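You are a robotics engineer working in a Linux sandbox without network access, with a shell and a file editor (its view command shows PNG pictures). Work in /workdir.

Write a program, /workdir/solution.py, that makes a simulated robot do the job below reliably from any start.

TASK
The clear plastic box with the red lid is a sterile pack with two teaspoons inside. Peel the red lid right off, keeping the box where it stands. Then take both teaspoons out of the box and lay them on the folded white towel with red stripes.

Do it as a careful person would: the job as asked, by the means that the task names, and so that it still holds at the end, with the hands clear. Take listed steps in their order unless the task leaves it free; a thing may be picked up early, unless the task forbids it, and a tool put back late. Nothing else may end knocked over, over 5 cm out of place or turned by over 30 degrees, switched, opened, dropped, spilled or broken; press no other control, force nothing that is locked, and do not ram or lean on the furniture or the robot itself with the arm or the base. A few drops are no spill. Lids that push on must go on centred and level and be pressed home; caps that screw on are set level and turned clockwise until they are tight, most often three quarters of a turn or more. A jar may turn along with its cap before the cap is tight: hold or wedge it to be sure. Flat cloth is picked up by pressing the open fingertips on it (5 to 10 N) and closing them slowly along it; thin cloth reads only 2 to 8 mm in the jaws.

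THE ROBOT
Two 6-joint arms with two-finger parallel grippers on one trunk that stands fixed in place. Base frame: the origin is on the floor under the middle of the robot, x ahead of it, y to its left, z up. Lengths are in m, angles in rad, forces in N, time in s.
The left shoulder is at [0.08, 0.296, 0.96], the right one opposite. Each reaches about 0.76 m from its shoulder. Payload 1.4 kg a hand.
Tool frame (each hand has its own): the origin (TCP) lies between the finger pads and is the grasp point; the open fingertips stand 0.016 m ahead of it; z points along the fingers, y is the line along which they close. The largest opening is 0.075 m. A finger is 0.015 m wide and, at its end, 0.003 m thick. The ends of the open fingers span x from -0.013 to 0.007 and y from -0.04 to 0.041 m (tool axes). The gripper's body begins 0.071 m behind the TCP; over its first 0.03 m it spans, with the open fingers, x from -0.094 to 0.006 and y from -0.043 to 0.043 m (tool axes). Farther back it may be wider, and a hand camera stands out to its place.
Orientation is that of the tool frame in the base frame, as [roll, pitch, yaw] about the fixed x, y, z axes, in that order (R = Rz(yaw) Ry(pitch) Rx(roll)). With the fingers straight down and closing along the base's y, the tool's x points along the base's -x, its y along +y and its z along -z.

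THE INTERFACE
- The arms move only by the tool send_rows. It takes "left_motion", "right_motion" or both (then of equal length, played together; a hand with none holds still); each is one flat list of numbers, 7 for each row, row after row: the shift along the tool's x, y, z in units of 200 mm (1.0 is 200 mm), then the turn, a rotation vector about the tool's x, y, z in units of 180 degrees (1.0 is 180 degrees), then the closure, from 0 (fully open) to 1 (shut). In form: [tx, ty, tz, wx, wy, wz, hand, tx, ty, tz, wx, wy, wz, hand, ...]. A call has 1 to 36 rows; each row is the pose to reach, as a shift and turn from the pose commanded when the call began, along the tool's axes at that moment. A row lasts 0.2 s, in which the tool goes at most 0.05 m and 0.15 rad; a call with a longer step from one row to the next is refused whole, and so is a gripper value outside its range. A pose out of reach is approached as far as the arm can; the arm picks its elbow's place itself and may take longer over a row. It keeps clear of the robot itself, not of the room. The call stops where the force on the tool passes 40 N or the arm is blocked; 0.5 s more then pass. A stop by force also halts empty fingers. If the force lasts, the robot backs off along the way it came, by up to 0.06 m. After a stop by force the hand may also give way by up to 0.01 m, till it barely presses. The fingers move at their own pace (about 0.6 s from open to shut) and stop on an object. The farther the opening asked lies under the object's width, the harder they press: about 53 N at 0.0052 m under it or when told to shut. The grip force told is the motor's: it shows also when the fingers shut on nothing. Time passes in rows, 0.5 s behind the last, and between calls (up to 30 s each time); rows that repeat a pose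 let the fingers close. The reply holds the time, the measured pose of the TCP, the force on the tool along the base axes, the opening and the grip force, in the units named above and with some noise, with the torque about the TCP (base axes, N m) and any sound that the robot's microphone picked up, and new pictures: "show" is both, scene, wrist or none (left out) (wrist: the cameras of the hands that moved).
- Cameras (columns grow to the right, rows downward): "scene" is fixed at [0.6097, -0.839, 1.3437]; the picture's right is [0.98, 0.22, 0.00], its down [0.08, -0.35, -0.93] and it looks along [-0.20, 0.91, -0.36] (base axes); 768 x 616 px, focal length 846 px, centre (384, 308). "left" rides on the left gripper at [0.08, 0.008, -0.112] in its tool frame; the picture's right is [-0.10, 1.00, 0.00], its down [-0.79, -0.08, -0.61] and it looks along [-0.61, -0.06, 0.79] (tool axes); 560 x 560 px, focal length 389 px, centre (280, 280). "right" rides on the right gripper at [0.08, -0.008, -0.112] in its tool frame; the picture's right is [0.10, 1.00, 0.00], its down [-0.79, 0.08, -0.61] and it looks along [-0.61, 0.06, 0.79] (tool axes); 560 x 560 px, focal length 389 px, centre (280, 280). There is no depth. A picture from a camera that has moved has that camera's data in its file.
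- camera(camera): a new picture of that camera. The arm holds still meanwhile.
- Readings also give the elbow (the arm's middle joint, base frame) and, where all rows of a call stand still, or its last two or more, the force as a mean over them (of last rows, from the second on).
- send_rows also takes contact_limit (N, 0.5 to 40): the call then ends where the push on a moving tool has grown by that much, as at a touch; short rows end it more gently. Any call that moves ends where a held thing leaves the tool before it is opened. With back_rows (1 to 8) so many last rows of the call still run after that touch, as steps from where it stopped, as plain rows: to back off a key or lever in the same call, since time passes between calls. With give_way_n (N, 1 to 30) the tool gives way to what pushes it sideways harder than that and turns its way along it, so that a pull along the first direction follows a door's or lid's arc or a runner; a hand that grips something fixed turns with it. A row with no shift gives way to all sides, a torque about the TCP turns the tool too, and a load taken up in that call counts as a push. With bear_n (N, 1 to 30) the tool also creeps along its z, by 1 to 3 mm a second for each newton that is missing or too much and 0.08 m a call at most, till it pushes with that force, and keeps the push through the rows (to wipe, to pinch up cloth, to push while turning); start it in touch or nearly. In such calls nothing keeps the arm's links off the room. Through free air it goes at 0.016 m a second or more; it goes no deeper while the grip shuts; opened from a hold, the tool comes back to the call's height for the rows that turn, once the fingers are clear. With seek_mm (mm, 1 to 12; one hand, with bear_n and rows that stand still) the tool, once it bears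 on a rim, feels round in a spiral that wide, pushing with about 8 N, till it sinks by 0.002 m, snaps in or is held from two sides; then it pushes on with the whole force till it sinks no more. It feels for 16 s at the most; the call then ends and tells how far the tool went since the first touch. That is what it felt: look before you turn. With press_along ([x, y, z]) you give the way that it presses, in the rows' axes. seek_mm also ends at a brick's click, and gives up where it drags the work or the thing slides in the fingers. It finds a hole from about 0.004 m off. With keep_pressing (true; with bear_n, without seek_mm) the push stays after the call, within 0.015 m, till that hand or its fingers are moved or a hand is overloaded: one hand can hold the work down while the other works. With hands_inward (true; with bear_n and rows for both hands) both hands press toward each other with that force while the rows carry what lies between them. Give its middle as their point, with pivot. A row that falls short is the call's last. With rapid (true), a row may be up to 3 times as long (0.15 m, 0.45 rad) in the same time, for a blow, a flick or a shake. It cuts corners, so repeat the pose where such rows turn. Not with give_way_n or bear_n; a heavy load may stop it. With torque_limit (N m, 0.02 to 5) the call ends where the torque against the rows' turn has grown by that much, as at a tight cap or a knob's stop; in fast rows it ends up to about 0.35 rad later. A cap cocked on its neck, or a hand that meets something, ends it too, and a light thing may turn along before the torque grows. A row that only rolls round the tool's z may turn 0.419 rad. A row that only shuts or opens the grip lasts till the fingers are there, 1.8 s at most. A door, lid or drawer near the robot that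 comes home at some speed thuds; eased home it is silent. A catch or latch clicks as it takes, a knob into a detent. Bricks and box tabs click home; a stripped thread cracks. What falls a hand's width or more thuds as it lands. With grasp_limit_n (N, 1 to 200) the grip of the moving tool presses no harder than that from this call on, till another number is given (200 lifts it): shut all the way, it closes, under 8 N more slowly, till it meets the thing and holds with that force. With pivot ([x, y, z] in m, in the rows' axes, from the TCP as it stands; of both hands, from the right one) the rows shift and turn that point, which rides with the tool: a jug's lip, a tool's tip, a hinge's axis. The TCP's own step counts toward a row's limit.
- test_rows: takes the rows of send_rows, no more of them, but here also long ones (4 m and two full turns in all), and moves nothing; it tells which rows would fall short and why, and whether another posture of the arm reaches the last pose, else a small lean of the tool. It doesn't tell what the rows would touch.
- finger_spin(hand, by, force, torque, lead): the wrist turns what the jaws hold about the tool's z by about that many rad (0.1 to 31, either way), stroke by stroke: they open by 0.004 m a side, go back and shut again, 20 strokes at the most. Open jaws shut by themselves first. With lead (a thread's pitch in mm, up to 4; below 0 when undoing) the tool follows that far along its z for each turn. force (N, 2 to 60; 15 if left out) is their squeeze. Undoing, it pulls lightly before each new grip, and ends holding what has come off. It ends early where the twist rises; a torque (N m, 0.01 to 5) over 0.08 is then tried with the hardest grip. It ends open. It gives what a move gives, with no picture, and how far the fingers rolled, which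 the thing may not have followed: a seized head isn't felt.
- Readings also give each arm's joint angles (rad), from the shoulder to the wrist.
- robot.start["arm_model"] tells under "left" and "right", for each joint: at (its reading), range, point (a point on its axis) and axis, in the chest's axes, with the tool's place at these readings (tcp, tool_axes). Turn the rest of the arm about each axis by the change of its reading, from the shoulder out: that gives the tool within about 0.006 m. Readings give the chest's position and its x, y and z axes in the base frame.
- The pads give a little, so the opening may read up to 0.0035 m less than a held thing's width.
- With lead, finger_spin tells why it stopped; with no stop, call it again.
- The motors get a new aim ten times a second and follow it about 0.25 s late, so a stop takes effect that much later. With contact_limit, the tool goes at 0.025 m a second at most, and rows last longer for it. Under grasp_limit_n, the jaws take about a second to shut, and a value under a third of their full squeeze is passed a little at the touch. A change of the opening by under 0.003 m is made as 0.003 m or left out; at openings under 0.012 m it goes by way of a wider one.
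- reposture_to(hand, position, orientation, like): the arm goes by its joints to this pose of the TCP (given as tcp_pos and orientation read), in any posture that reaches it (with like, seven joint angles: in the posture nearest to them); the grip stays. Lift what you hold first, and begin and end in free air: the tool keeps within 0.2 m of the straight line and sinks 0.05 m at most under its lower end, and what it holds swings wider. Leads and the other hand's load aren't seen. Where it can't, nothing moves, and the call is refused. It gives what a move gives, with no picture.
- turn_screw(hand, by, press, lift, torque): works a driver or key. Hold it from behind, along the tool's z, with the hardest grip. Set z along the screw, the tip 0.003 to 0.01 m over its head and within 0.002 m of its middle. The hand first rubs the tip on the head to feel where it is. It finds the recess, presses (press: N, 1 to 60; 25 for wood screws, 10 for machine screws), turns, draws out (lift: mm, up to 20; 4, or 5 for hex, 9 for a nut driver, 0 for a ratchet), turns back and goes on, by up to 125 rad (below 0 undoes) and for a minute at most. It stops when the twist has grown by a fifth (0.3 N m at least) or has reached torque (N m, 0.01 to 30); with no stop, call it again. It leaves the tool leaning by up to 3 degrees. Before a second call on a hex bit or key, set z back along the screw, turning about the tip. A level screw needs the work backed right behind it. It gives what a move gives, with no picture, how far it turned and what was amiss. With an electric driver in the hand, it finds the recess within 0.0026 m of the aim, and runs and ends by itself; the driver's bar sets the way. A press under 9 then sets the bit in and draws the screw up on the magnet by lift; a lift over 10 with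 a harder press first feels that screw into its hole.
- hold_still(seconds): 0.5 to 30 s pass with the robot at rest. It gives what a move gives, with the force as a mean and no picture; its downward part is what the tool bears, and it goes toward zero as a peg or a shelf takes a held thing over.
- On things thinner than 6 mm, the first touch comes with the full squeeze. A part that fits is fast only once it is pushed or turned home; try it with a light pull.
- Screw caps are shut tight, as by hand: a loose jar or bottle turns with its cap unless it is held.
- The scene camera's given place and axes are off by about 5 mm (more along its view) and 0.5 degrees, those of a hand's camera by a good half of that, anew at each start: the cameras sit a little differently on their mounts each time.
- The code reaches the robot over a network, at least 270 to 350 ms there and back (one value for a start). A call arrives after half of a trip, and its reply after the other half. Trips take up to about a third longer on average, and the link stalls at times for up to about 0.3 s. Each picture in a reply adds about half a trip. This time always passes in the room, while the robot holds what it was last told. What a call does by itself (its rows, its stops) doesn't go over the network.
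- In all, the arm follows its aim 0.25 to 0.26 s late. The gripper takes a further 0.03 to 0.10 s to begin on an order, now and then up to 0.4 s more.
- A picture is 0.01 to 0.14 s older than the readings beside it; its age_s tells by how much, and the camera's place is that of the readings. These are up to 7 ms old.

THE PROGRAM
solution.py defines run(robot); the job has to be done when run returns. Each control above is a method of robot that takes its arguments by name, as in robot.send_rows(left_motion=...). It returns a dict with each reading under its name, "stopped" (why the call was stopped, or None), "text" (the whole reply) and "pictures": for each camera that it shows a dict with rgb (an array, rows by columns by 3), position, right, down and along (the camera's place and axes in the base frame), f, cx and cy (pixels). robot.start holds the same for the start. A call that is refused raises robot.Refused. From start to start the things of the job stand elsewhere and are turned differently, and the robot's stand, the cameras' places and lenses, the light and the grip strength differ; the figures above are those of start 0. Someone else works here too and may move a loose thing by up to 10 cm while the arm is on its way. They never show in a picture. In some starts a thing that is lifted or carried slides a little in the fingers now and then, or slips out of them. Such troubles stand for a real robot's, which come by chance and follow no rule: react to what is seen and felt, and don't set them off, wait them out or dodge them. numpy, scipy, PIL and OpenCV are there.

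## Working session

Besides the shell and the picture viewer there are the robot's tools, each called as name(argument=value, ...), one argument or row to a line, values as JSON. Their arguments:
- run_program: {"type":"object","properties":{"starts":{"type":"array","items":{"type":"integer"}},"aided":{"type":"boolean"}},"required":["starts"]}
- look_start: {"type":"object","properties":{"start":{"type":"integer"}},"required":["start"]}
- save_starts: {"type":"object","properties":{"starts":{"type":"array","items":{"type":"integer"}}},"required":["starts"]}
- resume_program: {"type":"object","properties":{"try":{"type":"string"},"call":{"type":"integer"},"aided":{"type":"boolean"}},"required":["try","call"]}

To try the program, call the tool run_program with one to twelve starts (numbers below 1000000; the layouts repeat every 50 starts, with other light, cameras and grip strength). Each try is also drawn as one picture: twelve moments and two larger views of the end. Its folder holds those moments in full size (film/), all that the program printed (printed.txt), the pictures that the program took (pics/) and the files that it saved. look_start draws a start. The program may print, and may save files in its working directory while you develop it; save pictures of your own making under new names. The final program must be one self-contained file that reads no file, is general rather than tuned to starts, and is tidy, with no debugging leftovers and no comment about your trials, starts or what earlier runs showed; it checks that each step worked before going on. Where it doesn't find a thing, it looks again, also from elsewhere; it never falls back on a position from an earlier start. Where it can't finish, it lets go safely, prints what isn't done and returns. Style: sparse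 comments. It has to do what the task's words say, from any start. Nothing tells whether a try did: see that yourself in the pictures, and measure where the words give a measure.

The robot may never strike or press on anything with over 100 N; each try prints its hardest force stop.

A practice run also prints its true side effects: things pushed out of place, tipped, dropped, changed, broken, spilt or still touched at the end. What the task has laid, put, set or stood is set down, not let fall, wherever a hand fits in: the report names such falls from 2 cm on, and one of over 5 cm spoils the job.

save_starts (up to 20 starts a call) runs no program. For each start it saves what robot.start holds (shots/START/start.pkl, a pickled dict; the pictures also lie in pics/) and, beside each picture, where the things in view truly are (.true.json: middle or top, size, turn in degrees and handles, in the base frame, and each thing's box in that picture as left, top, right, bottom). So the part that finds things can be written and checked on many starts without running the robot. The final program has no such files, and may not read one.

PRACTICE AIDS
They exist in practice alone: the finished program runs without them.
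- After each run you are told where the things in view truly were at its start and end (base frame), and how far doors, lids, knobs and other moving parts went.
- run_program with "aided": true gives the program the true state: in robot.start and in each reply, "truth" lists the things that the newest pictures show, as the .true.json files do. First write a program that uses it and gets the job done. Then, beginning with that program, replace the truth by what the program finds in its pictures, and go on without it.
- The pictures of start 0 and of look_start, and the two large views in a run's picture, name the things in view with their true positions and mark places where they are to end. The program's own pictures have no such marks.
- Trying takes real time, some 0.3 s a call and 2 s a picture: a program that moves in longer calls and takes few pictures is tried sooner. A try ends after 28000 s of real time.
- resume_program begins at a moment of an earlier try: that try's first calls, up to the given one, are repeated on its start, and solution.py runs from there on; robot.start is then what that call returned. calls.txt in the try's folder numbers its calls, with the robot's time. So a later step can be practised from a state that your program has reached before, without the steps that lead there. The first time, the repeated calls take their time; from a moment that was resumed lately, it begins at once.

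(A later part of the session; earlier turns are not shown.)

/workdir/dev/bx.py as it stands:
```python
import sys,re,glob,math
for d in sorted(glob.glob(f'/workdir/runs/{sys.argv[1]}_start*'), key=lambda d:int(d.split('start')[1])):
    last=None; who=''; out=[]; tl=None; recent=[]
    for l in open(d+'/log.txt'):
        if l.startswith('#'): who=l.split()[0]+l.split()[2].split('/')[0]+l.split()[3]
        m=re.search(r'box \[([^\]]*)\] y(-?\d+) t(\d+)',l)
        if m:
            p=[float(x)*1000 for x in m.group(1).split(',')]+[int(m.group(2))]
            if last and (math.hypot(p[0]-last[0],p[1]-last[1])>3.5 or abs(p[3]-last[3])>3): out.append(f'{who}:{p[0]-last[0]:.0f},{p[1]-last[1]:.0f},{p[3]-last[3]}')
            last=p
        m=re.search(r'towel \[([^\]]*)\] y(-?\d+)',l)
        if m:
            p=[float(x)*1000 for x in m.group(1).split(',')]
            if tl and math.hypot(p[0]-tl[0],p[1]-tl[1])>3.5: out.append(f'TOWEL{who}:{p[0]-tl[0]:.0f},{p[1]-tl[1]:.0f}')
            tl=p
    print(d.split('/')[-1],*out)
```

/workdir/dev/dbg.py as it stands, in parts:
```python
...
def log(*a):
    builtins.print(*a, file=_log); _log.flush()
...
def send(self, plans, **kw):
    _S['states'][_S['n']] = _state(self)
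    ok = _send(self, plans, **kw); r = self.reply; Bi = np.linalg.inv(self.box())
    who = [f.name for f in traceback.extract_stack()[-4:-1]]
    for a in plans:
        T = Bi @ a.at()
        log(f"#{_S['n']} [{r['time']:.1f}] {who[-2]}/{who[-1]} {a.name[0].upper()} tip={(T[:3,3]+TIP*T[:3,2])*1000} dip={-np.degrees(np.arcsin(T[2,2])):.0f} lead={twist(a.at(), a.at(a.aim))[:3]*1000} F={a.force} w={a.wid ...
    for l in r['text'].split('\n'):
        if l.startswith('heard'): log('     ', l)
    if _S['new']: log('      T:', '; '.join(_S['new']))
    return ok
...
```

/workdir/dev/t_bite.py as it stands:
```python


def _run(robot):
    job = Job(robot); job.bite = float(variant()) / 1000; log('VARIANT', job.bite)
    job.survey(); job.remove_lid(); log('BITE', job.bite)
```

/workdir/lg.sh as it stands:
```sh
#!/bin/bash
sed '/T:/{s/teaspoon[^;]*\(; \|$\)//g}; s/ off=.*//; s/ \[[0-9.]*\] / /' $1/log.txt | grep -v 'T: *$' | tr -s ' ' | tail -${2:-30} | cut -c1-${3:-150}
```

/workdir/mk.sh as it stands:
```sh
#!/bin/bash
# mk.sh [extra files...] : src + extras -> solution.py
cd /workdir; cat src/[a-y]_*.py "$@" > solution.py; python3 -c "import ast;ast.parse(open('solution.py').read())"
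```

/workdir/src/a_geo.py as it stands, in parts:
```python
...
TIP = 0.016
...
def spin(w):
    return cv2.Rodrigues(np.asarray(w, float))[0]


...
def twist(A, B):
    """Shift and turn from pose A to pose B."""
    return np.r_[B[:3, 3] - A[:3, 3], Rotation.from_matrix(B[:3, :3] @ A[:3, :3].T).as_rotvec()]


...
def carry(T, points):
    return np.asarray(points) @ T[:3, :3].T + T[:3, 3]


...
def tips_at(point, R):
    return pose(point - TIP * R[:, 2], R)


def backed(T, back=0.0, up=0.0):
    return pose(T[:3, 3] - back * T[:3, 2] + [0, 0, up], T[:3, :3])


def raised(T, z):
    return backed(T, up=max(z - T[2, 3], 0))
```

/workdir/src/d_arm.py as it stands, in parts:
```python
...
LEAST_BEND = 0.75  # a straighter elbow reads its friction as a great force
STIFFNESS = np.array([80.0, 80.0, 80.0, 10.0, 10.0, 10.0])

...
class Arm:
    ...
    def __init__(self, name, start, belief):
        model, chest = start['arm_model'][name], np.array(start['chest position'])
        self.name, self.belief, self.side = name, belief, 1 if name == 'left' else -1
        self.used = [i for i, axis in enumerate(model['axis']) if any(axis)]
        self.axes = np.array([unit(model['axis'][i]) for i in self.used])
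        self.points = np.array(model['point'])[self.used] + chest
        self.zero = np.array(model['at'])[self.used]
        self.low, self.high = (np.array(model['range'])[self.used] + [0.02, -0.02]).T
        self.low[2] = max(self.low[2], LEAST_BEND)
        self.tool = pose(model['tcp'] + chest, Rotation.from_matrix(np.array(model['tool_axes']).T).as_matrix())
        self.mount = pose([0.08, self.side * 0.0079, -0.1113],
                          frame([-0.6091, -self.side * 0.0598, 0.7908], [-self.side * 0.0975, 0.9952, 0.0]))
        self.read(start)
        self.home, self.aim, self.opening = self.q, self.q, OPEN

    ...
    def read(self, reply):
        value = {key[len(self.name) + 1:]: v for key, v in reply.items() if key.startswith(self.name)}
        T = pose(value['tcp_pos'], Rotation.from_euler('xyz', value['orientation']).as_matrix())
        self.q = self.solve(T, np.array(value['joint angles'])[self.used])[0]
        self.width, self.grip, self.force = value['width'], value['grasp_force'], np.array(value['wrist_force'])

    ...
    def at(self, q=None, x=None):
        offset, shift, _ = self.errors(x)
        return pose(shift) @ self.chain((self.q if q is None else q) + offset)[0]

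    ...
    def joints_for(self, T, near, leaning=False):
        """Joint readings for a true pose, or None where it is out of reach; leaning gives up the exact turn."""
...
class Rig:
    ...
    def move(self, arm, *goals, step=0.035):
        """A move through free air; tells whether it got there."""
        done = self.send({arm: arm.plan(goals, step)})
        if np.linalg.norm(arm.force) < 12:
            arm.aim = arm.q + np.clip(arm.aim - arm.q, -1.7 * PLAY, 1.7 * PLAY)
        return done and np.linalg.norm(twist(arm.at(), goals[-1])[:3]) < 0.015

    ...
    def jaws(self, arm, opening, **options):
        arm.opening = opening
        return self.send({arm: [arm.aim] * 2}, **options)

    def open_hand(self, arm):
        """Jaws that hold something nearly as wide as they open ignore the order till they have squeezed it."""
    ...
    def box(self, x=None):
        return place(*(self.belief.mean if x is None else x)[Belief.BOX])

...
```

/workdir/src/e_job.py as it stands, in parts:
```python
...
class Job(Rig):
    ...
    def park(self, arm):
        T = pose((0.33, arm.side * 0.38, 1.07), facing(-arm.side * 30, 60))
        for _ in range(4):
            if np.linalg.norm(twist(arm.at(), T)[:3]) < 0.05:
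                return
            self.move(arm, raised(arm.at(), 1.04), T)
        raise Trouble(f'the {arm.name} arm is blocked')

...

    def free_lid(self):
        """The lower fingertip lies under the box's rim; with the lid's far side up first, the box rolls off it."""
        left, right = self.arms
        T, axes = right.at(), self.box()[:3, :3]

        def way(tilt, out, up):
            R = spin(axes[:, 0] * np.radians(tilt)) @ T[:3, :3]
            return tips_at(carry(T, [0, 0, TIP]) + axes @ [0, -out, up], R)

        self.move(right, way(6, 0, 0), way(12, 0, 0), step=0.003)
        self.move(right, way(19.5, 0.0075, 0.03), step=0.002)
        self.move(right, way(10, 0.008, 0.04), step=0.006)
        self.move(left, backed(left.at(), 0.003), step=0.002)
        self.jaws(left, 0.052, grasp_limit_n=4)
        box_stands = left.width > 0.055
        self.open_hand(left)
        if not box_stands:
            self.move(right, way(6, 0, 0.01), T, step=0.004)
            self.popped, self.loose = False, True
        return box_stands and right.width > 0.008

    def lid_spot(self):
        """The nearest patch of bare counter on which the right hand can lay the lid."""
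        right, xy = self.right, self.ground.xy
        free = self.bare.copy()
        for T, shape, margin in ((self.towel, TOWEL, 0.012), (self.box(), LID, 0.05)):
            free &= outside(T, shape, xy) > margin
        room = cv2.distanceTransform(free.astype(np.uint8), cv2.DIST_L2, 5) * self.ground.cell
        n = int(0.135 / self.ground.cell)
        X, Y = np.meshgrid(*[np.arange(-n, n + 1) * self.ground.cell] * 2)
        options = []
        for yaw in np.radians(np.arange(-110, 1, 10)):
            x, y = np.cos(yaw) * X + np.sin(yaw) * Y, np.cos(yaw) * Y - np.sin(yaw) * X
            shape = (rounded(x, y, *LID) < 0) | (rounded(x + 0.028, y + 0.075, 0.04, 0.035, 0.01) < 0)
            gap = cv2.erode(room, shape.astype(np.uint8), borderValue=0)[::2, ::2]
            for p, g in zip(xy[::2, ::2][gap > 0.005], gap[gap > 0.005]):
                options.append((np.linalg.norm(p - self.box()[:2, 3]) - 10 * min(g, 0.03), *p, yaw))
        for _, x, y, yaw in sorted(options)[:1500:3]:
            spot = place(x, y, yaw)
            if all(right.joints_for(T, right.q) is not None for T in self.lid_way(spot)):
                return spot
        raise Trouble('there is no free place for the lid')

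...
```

```bash
cd /workdir; python3 - <<'E'
p='src/e_job.py'; s=open(p).read()
s=s.replace("""        self.move(right, way(6, 0, 0), way(12, 0, 0), step=0.003)
""","""        self.move(left, backed(left.at(), 0.011), step=0.004)
        self.move(right, way(6, 0, 0), way(12, 0, 0), step=0.003)
""")
s=s.replace("""        self.move(left, backed(left.at(), 0.003), step=0.002)
        self.jaws(left, 0.052, grasp_limit_n=4)
        box_stands = left.width > 0.055
""","""        self.jaws(left, 0.046, grasp_limit_n=4)
        box_stands = left.width > 0.05
""")
s=s.replace("""        for _ in range(4):
            if np.linalg.norm(twist(arm.at(), T)[:3]) < 0.05:
                return
            self.move(arm, raised(arm.at(), 1.04), T)
""","""        for attempt in range(4):
            if np.linalg.norm(twist(arm.at(), T)[:3]) < 0.05:
                return
            if attempt == 2:  # a joint may be at its end on the straight way
                self.send({arm: [arm.joints_for(T, arm.home)] * 2})
            self.move(arm, raised(arm.at(), 1.04), T)
""")
open(p,'w').write(s)
p='src/d_arm.py'; s=open(p).read()
s=s.replace("""        self.low[2] = max(self.low[2], LEAST_BEND)
""","""        self.low[2] = max(self.low[2], LEAST_BEND)
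        self.high[3] -= WRIST_SAG
""")
s=s.replace("""STIFFNESS = np""","""WRIST_SAG = 0.035
STIFFNESS = np""")
open(p,'w').write(s)
p='dev/dbg.py'; s=open(p).read()
s=s.replace("if l.startswith('heard'): log('     ', l)","if l.startswith('heard') or 'out of reach' in l: log('     ', l[:170])")
open(p,'w').write(s)
E
echo "5.6 7.5 5.6 7.5 10 7.5" > dev/variant.txt; ./mk.sh dev/dbg.py dev/t_bite.py
```

```text
(no output)
```

run_program(
  starts=[54,56,112,115,109,127],
  aided=true,
)

```text
start 54: the program ran to its end; ended at 111 s after 67 calls; force stops 0; side effects: none; picture: runs/057_start54/film.png
truly, at the start (base frame, m): food box middle [0.55, 0.13, 0.93], turned 0.0 degrees; teaspoon middle [0.55, 0.142, 0.912], turned 1.0 degrees; folded tea towel middle [0.514, -0.089, 0.908], turned 107.0 degrees; teaspoon middle [0.55, 0.118, 0.911], turned 1.0 degrees; lid middle [0.55, 0.13, 0.959], turned 0.0 degrees; cutlery drawer middle [0.623, 0.406, 0.726], slid to 0.0 (shut 0.0, open 0.42); turner middle [0.67, 0.233, 0.718], turned 0.0 degrees; cutlery tray middle [0.64, 0.49, 0.733], turned -90.0 degrees; mug middle [0.72, 0.315, 0.947], turned -150.0 degrees; crockery cupboard door middle [0.427, -0.182, 0.475], turned to 0.0 degrees (shut 0.0, open 100.0)
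truly, at the end (base frame, m): food box middle [0.549, 0.13, 0.93], turned 0.0 degrees; teaspoon middle [0.549, 0.143, 0.911], turned 1.0 degrees; folded tea towel middle [0.514, -0.089, 0.908], turned 107.0 degrees; teaspoon middle [0.549, 0.118, 0.911], turned 1.0 degrees; mug middle [0.73, 0.19, 0.947], turned 160.0 degrees; lid middle [0.574, -0.294, 0.918], turned -90.0 degrees; mug middle [0.72, 0.315, 0.947], turned -150.0 degrees; dish cloth middle [0.835, -0.035, 0.906], its own corners [[0.742, -0.178, 0.903], [0.748, -0.178, 0.909], [0.78, 0.122, 0.909], [0.777, 0.121, 0.903]], 52% lying open; cutlery drawer middle [0.623, 0.406, 0.726], slid to 0.0 (shut 0.0, open 0.42)
truly, parts that move: cutlery drawer slides from 0 (shut) to 420 (open) mm: 0 at the start, 0 to 0 on the way, 0 at the end; crockery cupboard door turns from 0 (shut) to 100 (open) degrees: 0 at the start, 0 to 0 on the way, 0 at the end

start 56: the program ran to its end; ended at 115 s after 65 calls; force stops 0; side effects: none; picture: runs/057_start56/film.png
truly, at the start (base frame, m): food box middle [0.55, 0.13, 0.93], turned 0.0 degrees; teaspoon middle [0.55, 0.142, 0.912], turned 1.0 degrees; folded tea towel middle [0.468, -0.109, 0.908], turned 111.0 degrees; teaspoon middle [0.55, 0.118, 0.911], turned 1.0 degrees; lid middle [0.55, 0.13, 0.959], turned 0.0 degrees; cutlery drawer middle [0.623, 0.406, 0.726], slid to 0.0 (shut 0.0, open 0.42); turner middle [0.67, 0.233, 0.718], turned 0.0 degrees; cutlery tray middle [0.64, 0.49, 0.733], turned -90.0 degrees; wooden spoon middle [0.67, 0.295, 0.716], turned 0.0 degrees; mug middle [0.72, 0.315, 0.947], turned -150.0 degrees; crockery cupboard door middle [0.427, -0.182, 0.475], turned to 0.0 degrees (shut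 0.0, open 100.0)
truly, at the end (base frame, m): food box middle [0.548, 0.133, 0.93], turned 0.0 degrees; teaspoon middle [0.548, 0.146, 0.911], turned 1.0 degrees; folded tea towel middle [0.464, -0.11, 0.908], turned 111.0 degrees; teaspoon middle [0.548, 0.121, 0.911], turned 2.0 degrees; mug middle [0.73, 0.19, 0.947], turned 160.0 degrees; mug middle [0.72, 0.315, 0.947], turned -150.0 degrees; lid middle [0.684, -0.058, 0.918], turned -92.0 degrees; dish cloth middle [0.835, -0.035, 0.906], its own corners [[0.742, -0.178, 0.903], [0.748, -0.178, 0.909], [0.78, 0.122, 0.909], [0.777, 0.121, 0.903]], 52% lying open; cutlery drawer middle [0.623, 0.406, 0.726], slid to 0.0 (shut 0.0, open 0.42)
truly, parts that move: cutlery drawer slides from 0 (shut) to 420 (open) mm: 0 at the start, 0 to 0 on the way, 0 at the end; crockery cupboard door turns from 0 (shut) to 100 (open) degrees: 0 at the start, 0 to 0 on the way, 0 at the end; kettle switch turns from 0 (shut) to 14 (open) degrees: 0 at the start, 0 to 0 on the way, 0 at the end

start 112: the program ran to its end; ended at 114 s after 67 calls; force stops 0; side effects: none; picture: runs/057_start112/film.png
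truly, at the start (base frame, m): food box middle [0.55, 0.13, 0.93], turned 0.0 degrees; teaspoon middle [0.55, 0.142, 0.912], turned 1.0 degrees; folded tea towel middle [0.518, -0.156, 0.908], turned 175.0 degrees; teaspoon middle [0.55, 0.118, 0.911], turned 1.0 degrees; lid middle [0.55, 0.13, 0.959], turned 0.0 degrees; cutlery drawer middle [0.623, 0.406, 0.726], slid to 0.0 (shut 0.0, open 0.42); crockery cupboard door middle [0.427, -0.182, 0.475], turned to 0.0 degrees (shut 0.0, open 100.0)
truly, at the end (base frame, m): food box middle [0.544, 0.126, 0.93], turned -2.0 degrees; teaspoon middle [0.544, 0.139, 0.911], turned -1.0 degrees; folded tea towel middle [0.518, -0.156, 0.908], turned 175.0 degrees; teaspoon middle [0.543, 0.114, 0.911], turned -1.0 degrees; lid middle [0.564, -0.365, 0.918], turned -102.0 degrees; mug middle [0.73, 0.19, 0.947], turned 160.0 degrees; mug middle [0.72, 0.315, 0.947], turned -150.0 degrees; dish cloth middle [0.835, -0.035, 0.906], its own corners [[0.742, -0.178, 0.903], [0.748, -0.178, 0.909], [0.78, 0.122, 0.909], [0.777, 0.121, 0.903]], 52% lying open; cutlery drawer middle [0.623, 0.406, 0.726], slid to 0.0 (shut 0.0, open 0.42)
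truly, parts that move: cutlery drawer slides from 0 (shut) to 420 (open) mm: 0 at the start, 0 to 0 on the way, 0 at the end; crockery cupboard door turns from 0 (shut) to 100 (open) degrees: 0 at the start, 0 to 0 on the way, 0 at the end

start 115: the program ran to its end; ended at 209 s after 125 calls; force stops 0; side effects: none; picture: runs/057_start115/film.png
truly, at the start (base frame, m): food box middle [0.55, 0.13, 0.93], turned 0.0 degrees; teaspoon middle [0.55, 0.142, 0.912], turned 1.0 degrees; folded tea towel middle [0.526, -0.029, 0.908], turned 98.0 degrees; teaspoon middle [0.55, 0.118, 0.911], turned 1.0 degrees; lid middle [0.55, 0.13, 0.959], turned 0.0 degrees; cutlery drawer middle [0.623, 0.406, 0.726], slid to 0.0 (shut 0.0, open 0.42); turner middle [0.67, 0.233, 0.718], turned 0.0 degrees; cutlery tray middle [0.64, 0.49, 0.733], turned -90.0 degrees; mug middle [0.72, 0.315, 0.947], turned -150.0 degrees; crockery cupboard door middle [0.427, -0.182, 0.475], turned to 0.0 degrees (shut 0.0, open 100.0)
truly, at the end (base frame, m): food box middle [0.553, 0.124, 0.93], turned -7.0 degrees; teaspoon middle [0.554, 0.137, 0.911], turned -6.0 degrees; folded tea towel middle [0.526, -0.029, 0.908], turned 98.0 degrees; teaspoon middle [0.551, 0.112, 0.911], turned -6.0 degrees; mug middle [0.73, 0.19, 0.947], turned 160.0 degrees; mug middle [0.72, 0.315, 0.947], turned -150.0 degrees; lid middle [0.565, -0.22, 0.918], turned -24.0 degrees; dish cloth middle [0.835, -0.035, 0.906], its own corners [[0.742, -0.178, 0.903], [0.748, -0.178, 0.909], [0.78, 0.122, 0.909], [0.777, 0.121, 0.903]], 52% lying open; cutlery drawer middle [0.623, 0.406, 0.726], slid to 0.0 (shut 0.0, open 0.42)
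truly, parts that move: cutlery drawer slides from 0 (shut) to 420 (open) mm: 0 at the start, 0 to 0 on the way, 0 at the end; crockery cupboard door turns from 0 (shut) to 100 (open) degrees: 0 at the start, 0 to 0 on the way, 0 at the end

start 109: the program ran to its end; ended at 117 s after 70 calls; force stops 0; side effects: none; picture: runs/057_start109/film.png
truly, at the start (base frame, m): food box middle [0.5, 0.18, 0.93], turned 0.0 degrees; teaspoon middle [0.5, 0.192, 0.912], turned 1.0 degrees; folded tea towel middle [0.462, -0.094, 0.908], turned 136.0 degrees; teaspoon middle [0.5, 0.168, 0.911], turned 1.0 degrees; lid middle [0.5, 0.18, 0.959], turned 0.0 degrees; cutlery drawer middle [0.573, 0.456, 0.726], slid to 0.0 (shut 0.0, open 0.42); mug middle [0.67, 0.365, 0.947], turned -150.0 degrees; mug middle [0.68, 0.24, 0.947], turned 160.0 degrees
truly, at the end (base frame, m): food box middle [0.5, 0.176, 0.93], turned -2.0 degrees; teaspoon middle [0.501, 0.189, 0.911], turned -1.0 degrees; folded tea towel middle [0.462, -0.094, 0.908], turned 136.0 degrees; teaspoon middle [0.5, 0.164, 0.911], turned -1.0 degrees; lid middle [0.53, -0.323, 0.918], turned -84.0 degrees; mug middle [0.68, 0.24, 0.947], turned 160.0 degrees; mug middle [0.67, 0.365, 0.947], turned -150.0 degrees; dish cloth middle [0.785, 0.015, 0.906], its own corners [[0.692, -0.128, 0.903], [0.698, -0.128, 0.909], [0.73, 0.172, 0.909], [0.727, 0.171, 0.903]], 52% lying open
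truly, parts that move: cutlery drawer slides from 0 (shut) to 420 (open) mm: 0 at the start, 0 to 0 on the way, 0 at the end

start 127: the program ran to its end; ended at 113 s after 64 calls; force stops 0; side effects: none; picture: runs/057_start127/film.png
truly, at the start (base frame, m): food box middle [0.55, 0.08, 0.93], turned 0.0 degrees; teaspoon middle [0.55, 0.092, 0.912], turned 1.0 degrees; folded tea towel middle [0.579, -0.14, 0.908], turned 124.0 degrees; teaspoon middle [0.55, 0.068, 0.911], turned 1.0 degrees; lid middle [0.55, 0.08, 0.959], turned 0.0 degrees; cutlery drawer middle [0.623, 0.356, 0.726], slid to 0.0 (shut 0.0, open 0.42); mug middle [0.72, 0.265, 0.947], turned -150.0 degrees; crockery cupboard door middle [0.427, -0.232, 0.475], turned to 0.0 degrees (shut 0.0, open 100.0)
truly, at the end (base frame, m): food box middle [0.545, 0.08, 0.93], turned 0.0 degrees; teaspoon middle [0.545, 0.093, 0.911], turned 1.0 degrees; folded tea towel middle [0.579, -0.14, 0.908], turned 124.0 degrees; teaspoon middle [0.545, 0.068, 0.911], turned 2.0 degrees; lid middle [0.557, -0.378, 0.918], turned -90.0 degrees; mug middle [0.73, 0.14, 0.947], turned 160.0 degrees; mug middle [0.72, 0.265, 0.947], turned -150.0 degrees; dish cloth middle [0.835, -0.085, 0.906], its own corners [[0.742, -0.228, 0.903], [0.748, -0.228, 0.909], [0.78, 0.072, 0.909], [0.777, 0.071, 0.903]], 52% lying open; cutlery drawer middle [0.623, 0.356, 0.726], slid to 0.0 (shut 0.0, open 0.42)
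truly, parts that move: cutlery drawer slides from 0 (shut) to 420 (open) mm: 0 at the start, 0 to 0 on the way, 0 at the end; crockery cupboard door turns from 0 (shut) to 100 (open) degrees: 0 at the start, 0 to 0 on the way, 0 at the end
```

```bash
cd /workdir; cat > st.sh <<'E'
#!/bin/bash
# st.sh 057 : steps per run
for d in runs/$1_start*; do echo -n "${d##*_}: "; grep "VARIANT\|BITE\|step \|heard\|out of reach\|PRINT\|Trouble\|^END" $d/log.txt | grep -v "find_box\|reach_box True\|pinch_lid True\|hold_box True\|propped_spoon None" | sed 's/ *step //; s/hand out of reach, approached as far as the arm can/OOR/; s/(1 is at the shoulder)//' | tr -s ' ' | tr '\n' ';' | cut -c1-${2:-500}; echo; done
E
chmod +x st.sh; ./st.sh 057; python3 dev/bx.py 057; grep -h "free_lid/jaws" runs/057*/log.txt | sed 's/.*w=/w=/' | tr '\n' ' '
```

```text
start109: VARIANT 0.0075; heard: pop;pop_lid True;free_lid True;lid_is_off True [ 524. -324.] -82;BITE 0.0075;END [174. 174. 200.] z0.911 [150. 150. 179.] z0.911;

start112: VARIANT 0.0056; heard: pop;pop_lid True;free_lid True;lid_is_off True [ 556. -368.] 82;BITE 0.0056;END [209. 214. 219.] z0.911 [184. 189. 194.] z0.911;

start115: VARIANT 0.01; heard: pop;pop_lid True;free_lid False;pop_lid False;free_lid True;lid_is_off True [ 560. -220.] -23;BITE 0.0075;END [98. 81. 75.] z0.911 [74. 57. 51.] z0.911;

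start127: VARIANT 0.0075; heard: pop;pop_lid True;free_lid True;lid_is_off True [ 552. -380.] -90;BITE 0.0075;END [171. 135. 124.] z0.911 [150. 113. 101.] z0.911;

start54: VARIANT 0.0056; heard: pop;pop_lid True;free_lid True;lid_is_off True [ 572. -296.] -90;BITE 0.0056;END [152. 134. 143.] z0.911 [128. 110. 120.] z0.911;

start56: VARIANT 0.0075; heard: pop;pop_lid True;free_lid True;lid_is_off True [684. -60.] -90;BITE 0.0075;END [156. 158. 188.] z0.911 [130. 134. 169.] z0.911;

057_start54
057_start56 #43free_lidR:-1,4,0 #44free_lidR:-4,-2,-1
057_start109
057_start112 #46free_lidR:-7,-4,0 #49open_handL:-2,-3,1
057_start115 #52free_lidR:1,5,0 #53free_lidR:-6,-2,1 #54free_lidR:2,-6,-1 #57free_lidR:5,2,0 #103free_lidR:2,3,-1 #104free_lidR:-5,-4,0
057_start127 #42free_lidR:0,5,0 #43free_lidR:-5,-5,1 #46open_handL:-2,-3,1
w=60.8 g=4  w=61.0 g=6  w=47.0 g=0  w=60.8 g=4  w=64.4 g=8  w=66.6 g=4  w=67.3 g=7  
```

```bash
cd /workdir; for s in 112 127; do ./lg.sh runs/057_start$s 1000 140 | awk '/step pop_lid/{n++} n==1' | head -16; done
```

```text
 step pop_lid True
#44 free_lid/move L tip=[-61.1 7.3 7.5] dip=4 lead=[-1.5 0.3 2.5] F=[ 2.2 -1.2 -2.8] w=75.1 g=0 
 T: box [0.55, 0.129, 0.932] y0 t3
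#45 free_lid/move R tip=[-43.5 -43.7 63.7] dip=3 lead=[-2.2 -2.1 -4.5] F=[0.1 0.3 1.4] w=16.0 g=55 
 T: box [0.551, 0.131, 0.931] y-1 t1; lid [0.551, 0.131, 0.965] y0 t3
#46 free_lid/move R tip=[-44.5 -51. 96.7] dip=-6 lead=[ 2. -1.7 -5.4] F=[-2. -1.1 0.8] w=16.0 g=55 
 T: box [0.544, 0.127, 0.937] y-1 t6; towel [0.518, -0.156, 0.908] y175 t0; lid [0.548, 0.123, 1.005] y0 t11
#47 free_lid/move R tip=[-43.4 -51. 104.6] dip=3 lead=[ 1.6 -1.2 8. ] F=[-0.1 0.6 -2.5] w=16.0 g=55 
 T: box [0.544, 0.127, 0.937] y-2 t6; lid [0.551, 0.124, 1.004] y0 t1
#48 free_lid/jaws L tip=[-61.5 7.3 7.5] dip=4 lead=[-1.1 0.3 2.5] F=[ 2.1 -0.4 -0.4] w=61.0 g=6 
 T: box [0.546, 0.129, 0.937] y-3 t6; lid [0.551, 0.124, 1.005] y0 t1
#49 open_hand/jaws L tip=[-61.6 7.1 7.7] dip=4 lead=[-1. 0.5 2.3] F=[ 2.1 0. -1.7] w=75.1 g=0 
 T: box [0.544, 0.126, 0.93] y-2 t0; 
 step free_lid True
#50 lay_lid/move R tip=[ -21. -446.1 61.5] dip=15 lead=[3. 0.5 2.6] F=[-3.1 -1.1 1. ] w=16.0 g=55 
 T: lid [0.565, -0.369, 0.957] y-102 t10
 step pop_lid True
#41 free_lid/move L tip=[-54.8 5.5 5.3] dip=3 lead=[-4.4 2.3 3.2] F=[ 2.7 -0.5 -2.5] w=75.1 g=0 
 T: box [0.551, 0.081, 0.933] y0 t5; lid [0.551, 0.084, 0.964] y0 t6
#42 free_lid/move R tip=[-40.3 -36.8 64.7] dip=2 lead=[-3.4 -3.3 -3. ] F=[2.3 0. 0.4] w=15.8 g=58 
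 T: box [0.551, 0.086, 0.931] y0 t0; towel [0.579, -0.14, 0.908] y124 t0; lid [0.551, 0.087, 0.965] y0 t3
#43 free_lid/move R tip=[-43.5 -44.3 94.3] dip=-6 lead=[ 2.6 -2.8 -1.3] F=[-2.7 -0.8 1. ] w=15.8 g=57 
 T: box [0.546, 0.081, 0.937] y1 t6; lid [0.546, 0.079, 1.0] y1 t11
#44 free_lid/move R tip=[-42.3 -44.5 102.8] dip=4 lead=[ 2.9 -2.6 11.4] F=[ 0.7 0.9 -4.1] w=15.8 g=58 
 T: lid [0.549, 0.079, 1.002] y0 t2
#45 free_lid/jaws L tip=[-55.9 5.6 5.5] dip=3 lead=[-1.9 1.3 2.5] F=[ 2.3 -1.7 0.4] w=64.4 g=8 
 T: box [0.547, 0.083, 0.937] y-1 t7; 
#46 open_hand/jaws L tip=[-56.1 5.5 5.4] dip=3 lead=[-1.8 1.4 2.6] F=[ 1.1 -0.2 -2. ] w=75.1 g=0 
 T: box [0.545, 0.08, 0.93] y0 t0; 
 step free_lid True
#47 lay_lid/move R tip=[ -34.9 -417.2 64. ] dip=15 lead=[ 1. -0.9 3.2] F=[ 1.5 0.6 -1.3] w=15.8 g=57 
 T: towel [0.579, -0.14, 0.908] y124 t0; lid [0.559, -0.379, 0.958] y-91 t10
```

```bash
cd /workdir; python3 - <<'E'
p='src/e_job.py'; s=open(p).read()
a=s.index("    def free_lid(self):"); b=s.index("    def lid_spot(self):")
s=s[:a]+'''    def free_lid(self):
        """The lower fingertip lies under the box's rim; with the lid's far side up first, the box rolls off it."""
        left, right = self.arms
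        T, axes, hold = right.at(), self.box()[:3, :3], left.at()

        def way(tilt, out, up):
            R = spin(axes[:, 0] * np.radians(tilt)) @ T[:3, :3]
            return tips_at(carry(T, [0, 0, TIP]) + axes @ [0, -out, up], R)

        self.move(left, backed(hold, 0.03), step=0.008)
        self.move(right, way(6, 0, 0), way(12, 0, 0), step=0.003)
        self.move(right, way(19.5, 0.0075, 0.03), step=0.002)
        self.move(right, way(10, 0.008, 0.04), step=0.006)
        self.move(left, backed(hold, 0.013), step=0.004)
        self.jaws(left, 0.042, grasp_limit_n=4)
        box_stands = left.width > 0.046
        self.open_hand(left)
        if not box_stands:
            self.move(left, backed(hold, 0.03), step=0.008)
            self.move(right, way(6, 0, 0.01), T, step=0.004)
            self.popped, self.loose = False, True
        return box_stands and right.width > 0.008

'''+s[b:]
open(p,'w').write(s)
E
grep -n "^BOX\|^LID\|^TOWEL" src/*.py; echo "5.6 7.5 10 5.6 7.5 4" > dev/variant.txt; ./mk.sh dev/dbg.py dev/t_bite.py
```

```text
src/b_vis.py:59:BOX, BOX_FLOOR, BOX_TOP = (0.081, 0.045, 0.026), 0.004, 0.061
src/b_vis.py:60:LID = (0.0845, 0.0486, 0.030)
src/b_vis.py:61:LID_TABS, LID_LOW, LID_TOP = 0.0409, 0.0508, 0.068
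src/b_vis.py:62:LID_HEIGHT = LID_TOP - LID_TABS
src/b_vis.py:63:LID_MIDDLE = pose([0, 0, 0.06])
src/b_vis.py:172:TOWEL = (0.079, 0.082, 0.002)
src/b_vis.py:173:TOWEL_TOP = 0.017
```

run_program(
  starts=[56,112,109,127,73,57],
  aided=true,
)

```text
start 56: the program ran to its end; ended at 120 s after 69 calls; force stops 0; side effects: none; picture: runs/058_start56/film.png
truly, at the start (base frame, m): food box middle [0.55, 0.13, 0.93], turned 0.0 degrees; teaspoon middle [0.55, 0.142, 0.912], turned 1.0 degrees; folded tea towel middle [0.468, -0.109, 0.908], turned 111.0 degrees; teaspoon middle [0.55, 0.118, 0.911], turned 1.0 degrees; lid middle [0.55, 0.13, 0.959], turned 0.0 degrees; cutlery drawer middle [0.623, 0.406, 0.726], slid to 0.0 (shut 0.0, open 0.42); turner middle [0.67, 0.233, 0.718], turned 0.0 degrees; cutlery tray middle [0.64, 0.49, 0.733], turned -90.0 degrees; wooden spoon middle [0.67, 0.295, 0.716], turned 0.0 degrees; mug middle [0.72, 0.315, 0.947], turned -150.0 degrees; crockery cupboard door middle [0.427, -0.182, 0.475], turned to 0.0 degrees (shut 0.0, open 100.0)
truly, at the end (base frame, m): food box middle [0.544, 0.131, 0.93], turned -3.0 degrees; teaspoon middle [0.545, 0.143, 0.911], turned -3.0 degrees; folded tea towel middle [0.463, -0.11, 0.908], turned 111.0 degrees; teaspoon middle [0.544, 0.118, 0.911], turned -2.0 degrees; mug middle [0.73, 0.19, 0.947], turned 160.0 degrees; mug middle [0.72, 0.315, 0.947], turned -150.0 degrees; lid middle [0.696, -0.055, 0.918], turned -101.0 degrees; dish cloth middle [0.835, -0.035, 0.906], its own corners [[0.742, -0.178, 0.903], [0.748, -0.178, 0.909], [0.78, 0.122, 0.909], [0.777, 0.121, 0.903]], 52% lying open; cutlery drawer middle [0.623, 0.406, 0.726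], slid to 0.0 (shut 0.0, open 0.42)
truly, parts that move: cutlery drawer slides from 0 (shut) to 420 (open) mm: 0 at the start, 0 to 0 on the way, 0 at the end; crockery cupboard door turns from 0 (shut) to 100 (open) degrees: 0 at the start, 0 to 0 on the way, 0 at the end; kettle switch turns from 0 (shut) to 14 (open) degrees: 0 at the start, 0 to 0 on the way, 0 at the end

start 112: the program ran to its end; ended at 114 s after 67 calls; force stops 0; side effects: none; picture: runs/058_start112/film.png
truly, at the start (base frame, m): food box middle [0.55, 0.13, 0.93], turned 0.0 degrees; teaspoon middle [0.55, 0.142, 0.912], turned 1.0 degrees; folded tea towel middle [0.518, -0.156, 0.908], turned 175.0 degrees; teaspoon middle [0.55, 0.118, 0.911], turned 1.0 degrees; lid middle [0.55, 0.13, 0.959], turned 0.0 degrees; cutlery drawer middle [0.623, 0.406, 0.726], slid to 0.0 (shut 0.0, open 0.42); crockery cupboard door middle [0.427, -0.182, 0.475], turned to 0.0 degrees (shut 0.0, open 100.0)
truly, at the end (base frame, m): food box middle [0.541, 0.131, 0.93], turned -3.0 degrees; teaspoon middle [0.542, 0.144, 0.911], turned -2.0 degrees; folded tea towel middle [0.518, -0.156, 0.908], turned 175.0 degrees; teaspoon middle [0.54, 0.119, 0.911], turned -2.0 degrees; lid middle [0.568, -0.362, 0.918], turned -87.0 degrees; mug middle [0.73, 0.19, 0.947], turned 160.0 degrees; mug middle [0.72, 0.315, 0.947], turned -150.0 degrees; dish cloth middle [0.835, -0.035, 0.906], its own corners [[0.742, -0.178, 0.903], [0.748, -0.178, 0.909], [0.78, 0.122, 0.909], [0.777, 0.121, 0.903]], 52% lying open; cutlery drawer middle [0.623, 0.406, 0.726], slid to 0.0 (shut 0.0, open 0.42)
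truly, parts that move: cutlery drawer slides from 0 (shut) to 420 (open) mm: 0 at the start, 0 to 0 on the way, 0 at the end; crockery cupboard door turns from 0 (shut) to 100 (open) degrees: 0 at the start, 0 to 0 on the way, 0 at the end

start 109: the program ran to its end; ended at 306 s after 187 calls; force stops 0; side effects: none; picture: runs/058_start109/film.png
truly, at the start (base frame, m): food box middle [0.5, 0.18, 0.93], turned 0.0 degrees; teaspoon middle [0.5, 0.192, 0.912], turned 1.0 degrees; folded tea towel middle [0.462, -0.094, 0.908], turned 136.0 degrees; teaspoon middle [0.5, 0.168, 0.911], turned 1.0 degrees; lid middle [0.5, 0.18, 0.959], turned 0.0 degrees; cutlery drawer middle [0.573, 0.456, 0.726], slid to 0.0 (shut 0.0, open 0.42); mug middle [0.67, 0.365, 0.947], turned -150.0 degrees; mug middle [0.68, 0.24, 0.947], turned 160.0 degrees
truly, at the end (base frame, m): food box middle [0.492, 0.187, 0.93], turned -9.0 degrees; teaspoon middle [0.494, 0.2, 0.911], turned -8.0 degrees; folded tea towel middle [0.462, -0.094, 0.908], turned 136.0 degrees; teaspoon middle [0.49, 0.175, 0.911], turned -7.0 degrees; lid middle [0.542, -0.321, 0.918], turned -98.0 degrees; mug middle [0.68, 0.24, 0.947], turned 160.0 degrees; mug middle [0.67, 0.365, 0.947], turned -150.0 degrees; dish cloth middle [0.785, 0.015, 0.906], its own corners [[0.692, -0.128, 0.903], [0.698, -0.128, 0.909], [0.73, 0.172, 0.909], [0.727, 0.171, 0.903]], 52% lying open
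truly, parts that move: cutlery drawer slides from 0 (shut) to 420 (open) mm: 0 at the start, 0 to 0 on the way, 0 at the end

start 127: the program ran to its end; ended at 123 s after 71 calls; force stops 0; side effects: none; picture: runs/058_start127/film.png
truly, at the start (base frame, m): food box middle [0.55, 0.08, 0.93], turned 0.0 degrees; teaspoon middle [0.55, 0.092, 0.912], turned 1.0 degrees; folded tea towel middle [0.579, -0.14, 0.908], turned 124.0 degrees; teaspoon middle [0.55, 0.068, 0.911], turned 1.0 degrees; lid middle [0.55, 0.08, 0.959], turned 0.0 degrees; cutlery drawer middle [0.623, 0.356, 0.726], slid to 0.0 (shut 0.0, open 0.42); mug middle [0.72, 0.265, 0.947], turned -150.0 degrees; crockery cupboard door middle [0.427, -0.232, 0.475], turned to 0.0 degrees (shut 0.0, open 100.0)
truly, at the end (base frame, m): food box middle [0.546, 0.08, 0.93], turned -4.0 degrees; teaspoon middle [0.547, 0.093, 0.911], turned -3.0 degrees; folded tea towel middle [0.579, -0.14, 0.908], turned 124.0 degrees; teaspoon middle [0.545, 0.068, 0.911], turned -2.0 degrees; lid middle [0.574, -0.395, 0.918], turned -100.0 degrees; mug middle [0.73, 0.14, 0.947], turned 160.0 degrees; mug middle [0.72, 0.265, 0.947], turned -150.0 degrees; cutlery drawer middle [0.623, 0.356, 0.726], slid to 0.0 (shut 0.0, open 0.42); dish cloth middle [0.835, -0.085, 0.906], its own corners [[0.742, -0.228, 0.903], [0.748, -0.228, 0.909], [0.78, 0.072, 0.909], [0.777, 0.071, 0.903]], 52% lying open
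truly, parts that move: cutlery drawer slides from 0 (shut) to 420 (open) mm: 0 at the start, 0 to 0 on the way, 0 at the end; crockery cupboard door turns from 0 (shut) to 100 (open) degrees: 0 at the start, 0 to 0 on the way, 0 at the end

start 73: the program ran to its end; ended at 184 s after 110 calls; force stops 0; side effects: none; picture: runs/058_start73/film.png
truly, at the start (base frame, m): food box middle [0.55, 0.18, 0.93], turned 0.0 degrees; teaspoon middle [0.55, 0.192, 0.912], turned 1.0 degrees; folded tea towel middle [0.487, -0.1, 0.908], turned -40.0 degrees; teaspoon middle [0.55, 0.168, 0.911], turned 1.0 degrees; lid middle [0.55, 0.18, 0.959], turned 0.0 degrees; cutlery drawer middle [0.623, 0.456, 0.726], slid to 0.0 (shut 0.0, open 0.42); turner middle [0.67, 0.283, 0.718], turned 0.0 degrees; wooden spoon middle [0.67, 0.345, 0.716], turned 0.0 degrees; mug middle [0.72, 0.365, 0.947], turned -150.0 degrees; mug middle [0.73, 0.24, 0.947], turned 160.0 degrees; cutlery tray middle [0.64, 0.54, 0.733], turned -90.0 degrees
truly, at the end (base frame, m): food box middle [0.565, 0.183, 0.93], turned 5.0 degrees; teaspoon middle [0.564, 0.196, 0.911], turned 5.0 degrees; folded tea towel middle [0.48, -0.103, 0.908], turned -38.0 degrees; teaspoon middle [0.566, 0.171, 0.911], turned 6.0 degrees; mug middle [0.73, 0.24, 0.947], turned 160.0 degrees; lid middle [0.679, -0.011, 0.918], turned -92.0 degrees; mug middle [0.72, 0.365, 0.947], turned -150.0 degrees; dish cloth middle [0.835, 0.015, 0.906], its own corners [[0.742, -0.128, 0.903], [0.748, -0.128, 0.909], [0.78, 0.172, 0.909], [0.777, 0.171, 0.903]], 52% lying open; cutlery drawer middle [0.623, 0.456, 0.726], slid to 0.0 (shut 0.0, open 0.42)
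truly, parts that move: cutlery drawer slides from 0 (shut) to 420 (open) mm: 0 at the start, 0 to 0 on the way, 0 at the end; kettle switch turns from 0 (shut) to 14 (open) degrees: 0 at the start, 0 to 0 on the way, 0 at the end

start 57: the program ran to its end; ended at 175 s after 97 calls; force stops 0; side effects: none; picture: runs/058_start57/film.png
truly, at the start (base frame, m): food box middle [0.5, 0.08, 0.93], turned 0.0 degrees; teaspoon middle [0.5, 0.092, 0.912], turned 1.0 degrees; folded tea towel middle [0.444, -0.088, 0.908], turned 82.0 degrees; teaspoon middle [0.5, 0.068, 0.911], turned 1.0 degrees; lid middle [0.5, 0.08, 0.959], turned 0.0 degrees; cutlery drawer middle [0.573, 0.356, 0.726], slid to 0.0 (shut 0.0, open 0.42); mug middle [0.67, 0.265, 0.947], turned -150.0 degrees; mug middle [0.68, 0.14, 0.947], turned 160.0 degrees; crockery cupboard door middle [0.377, -0.232, 0.475], turned to 0.0 degrees (shut 0.0, open 100.0)
truly, at the end (base frame, m): food box middle [0.505, 0.076, 0.93], turned 0.0 degrees; teaspoon middle [0.505, 0.089, 0.911], turned 1.0 degrees; folded tea towel middle [0.444, -0.088, 0.908], turned 82.0 degrees; teaspoon middle [0.505, 0.064, 0.911], turned 1.0 degrees; lid middle [0.506, 0.082, 0.968], turned -2.0 degrees; mug middle [0.68, 0.14, 0.947], turned 160.0 degrees; dish cloth middle [0.785, -0.085, 0.906], its own corners [[0.692, -0.228, 0.903], [0.698, -0.228, 0.909], [0.73, 0.072, 0.909], [0.727, 0.071, 0.903]], 52% lying open
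truly, parts that move: cutlery drawer slides from 0 (shut) to 420 (open) mm: 0 at the start, 0 to 0 on the way, 0 at the end; crockery cupboard door turns from 0 (shut) to 100 (open) degrees: 0 at the start, 0 to 0 on the way, 0 at the end
 name, (r[0] * [1000, 1000, 57.3], round(r[1] * 1000)) if name == 'propped_spoon' and r else r, *([self.lid[:2, 3] * 1000, round(np.degrees(yaw_of(self.lid)))] if name == 'lid_is_off' and self.lid is not None else [])); return r
  File "solution.py", line 772, in find_box
    raise Trouble('the box with the red lid is not to be seen')
<run_path>.Trouble: the box with the red lid is not to be seen
```

```bash
cd /workdir; ./st.sh 058 300; python3 dev/bx.py 058; grep -h "free_lid/jaws" runs/058*/log.txt | sed 's/.*w=/w=/' | tr '\n' ' '; for d in runs/058*; do awk '/step pop_lid/{n=1} /lay_lid/{n=0} n' $d/log.txt | grep -o "box \[[^;]*" | sed 's/box \[//; s/0\.//g' | tr '\n' '|' | cut -c1-250; echo; done
```

```text
start109: VARIANT 0.01; heard: pop;pop_lid True;free_lid False;pop_lid False;free_lid False;pop_lid False;free_lid True;lid_is_off True [ 536. -324.] 82;BITE 0.004999999999999999;END [194. 184. 199.] z0.911 [170. 158. 176.] z0.911;

start112: VARIANT 0.0075; heard: pop;pop_lid True;free_lid True;lid_is_off True [ 560. -368.] -82;BITE 0.0075;END [215. 219. 223.] z0.911 [190. 194. 198.] z0.911;

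start127: VARIANT 0.0056; heard: pop;pop_lid True;free_lid True;lid_is_off True [ 568. -400.] 82;BITE 0.0056;END [174. 134. 120.] z0.911 [154. 113. 96.] z0.911;

start56: VARIANT 0.0075; heard: pop;pop_lid True;free_lid True;lid_is_off True [696. -56.] 82;BITE 0.0075;END [158. 154. 180.] z0.911 [133. 130. 161.] z0.911;

start57: VARIANT 0.0056; heard: pop;pop_lid True;free_lid False; job.survey(); job.remove_lid(); log('BITE', job.bite); raise Trouble('the box with the red lid is not to be seen');<run_path>.Trouble: the box with the red lid is not to be seen;END [ 94. 105. 118.] z0.911 [69. 80. 95.] z0.911;

start73: VARIANT 0.004;pop_lid False; heard: pop;pop_lid True;free_lid True;lid_is_off True [684. -8.] -90;BITE 0.006;END [182. 209. 253.] z0.911 [157. 188. 235.] z0.911;

058_start56 #47free_lidR:-6,-3,-1 TOWEL#57lay_lidR:-4,-1
058_start57 #43gR:3,-2,0 #50free_lidL:4,-3,2
058_start73 #32hold_boxL:3,4,2 #37pop_lidL:8,11,2 #38pop_lidL:8,0,2 #39gR:-3,-11,-3 #75hold_boxR:-5,0,0 TOWEL#99lay_lidR:-7,-3
058_start109 #48free_lidR:-1,6,0 #49free_lidR:-6,-4,2 #50free_lidR:1,-8,-2 #55free_lidR:5,6,0 #104free_lidR:2,6,0 #105free_lidR:-3,-3,0 #106free_lidR:-2,-7,0 #111free_lidR:3,2,-1 #141hold_boxR:-6,3,1 #145hold_boxR:-10,6,2
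058_start112 #44free_lidR:-2,5,0 #45free_lidR:-9,-4,-5
058_start127 #48free_lidR:1,4,0 #49free_lidR:-5,-3,-2
w=41.9 g=0  w=41.8 g=0  w=64.6 g=8  w=69.8 g=4  w=67.0 g=5  w=66.1 g=7  w=41.9 g=0  w=60.5 g=2  501, 187, 932] y-3 t2|495, 183, 957] y-1 t11|496, 175, 957] y-3 t8|496, 175, 958] y-3 t8|496, 175, 958] y-3 t9|501, 181, 937] y-3 t11|501, 181, 93] y-6 t0|502, 181, 93] y-6 t0|503, 182, 934] y-6 t5|503, 182, 934] y-6 t6|503, 181, 935] y-6 t7|503, 181

548, 135, 93] y0 t0|539, 131, 93] y-5 t0|541, 131, 93] y-3 t0|

551, 083, 931] y-1 t1|546, 08, 93] y-3 t0|546, 08, 93] y-4 t0|

551, 131, 931] y0 t2|55, 134, 93] y-1 t0|544, 131, 93] y-2 t0|545, 132, 93] y-3 t0|

503, 08, 93] y-1 t0|502, 08, 93] y-2 t0|506, 077, 93] y0 t0|505, 077, 93] y-1 t0|505, 076, 93] y0 t0|

567, 184, 931] y4 t0|567, 184, 931] y4 t1|562, 184, 931] y4 t1|563, 184, 932] y4 t2|563, 185, 932] y4 t2|562, 185, 935] y4 t5|564, 184, 933] y3 t2|564, 184, 93] y2 t0|565, 186, 93] y2 t0|565, 183, 93] y5 t0|
```

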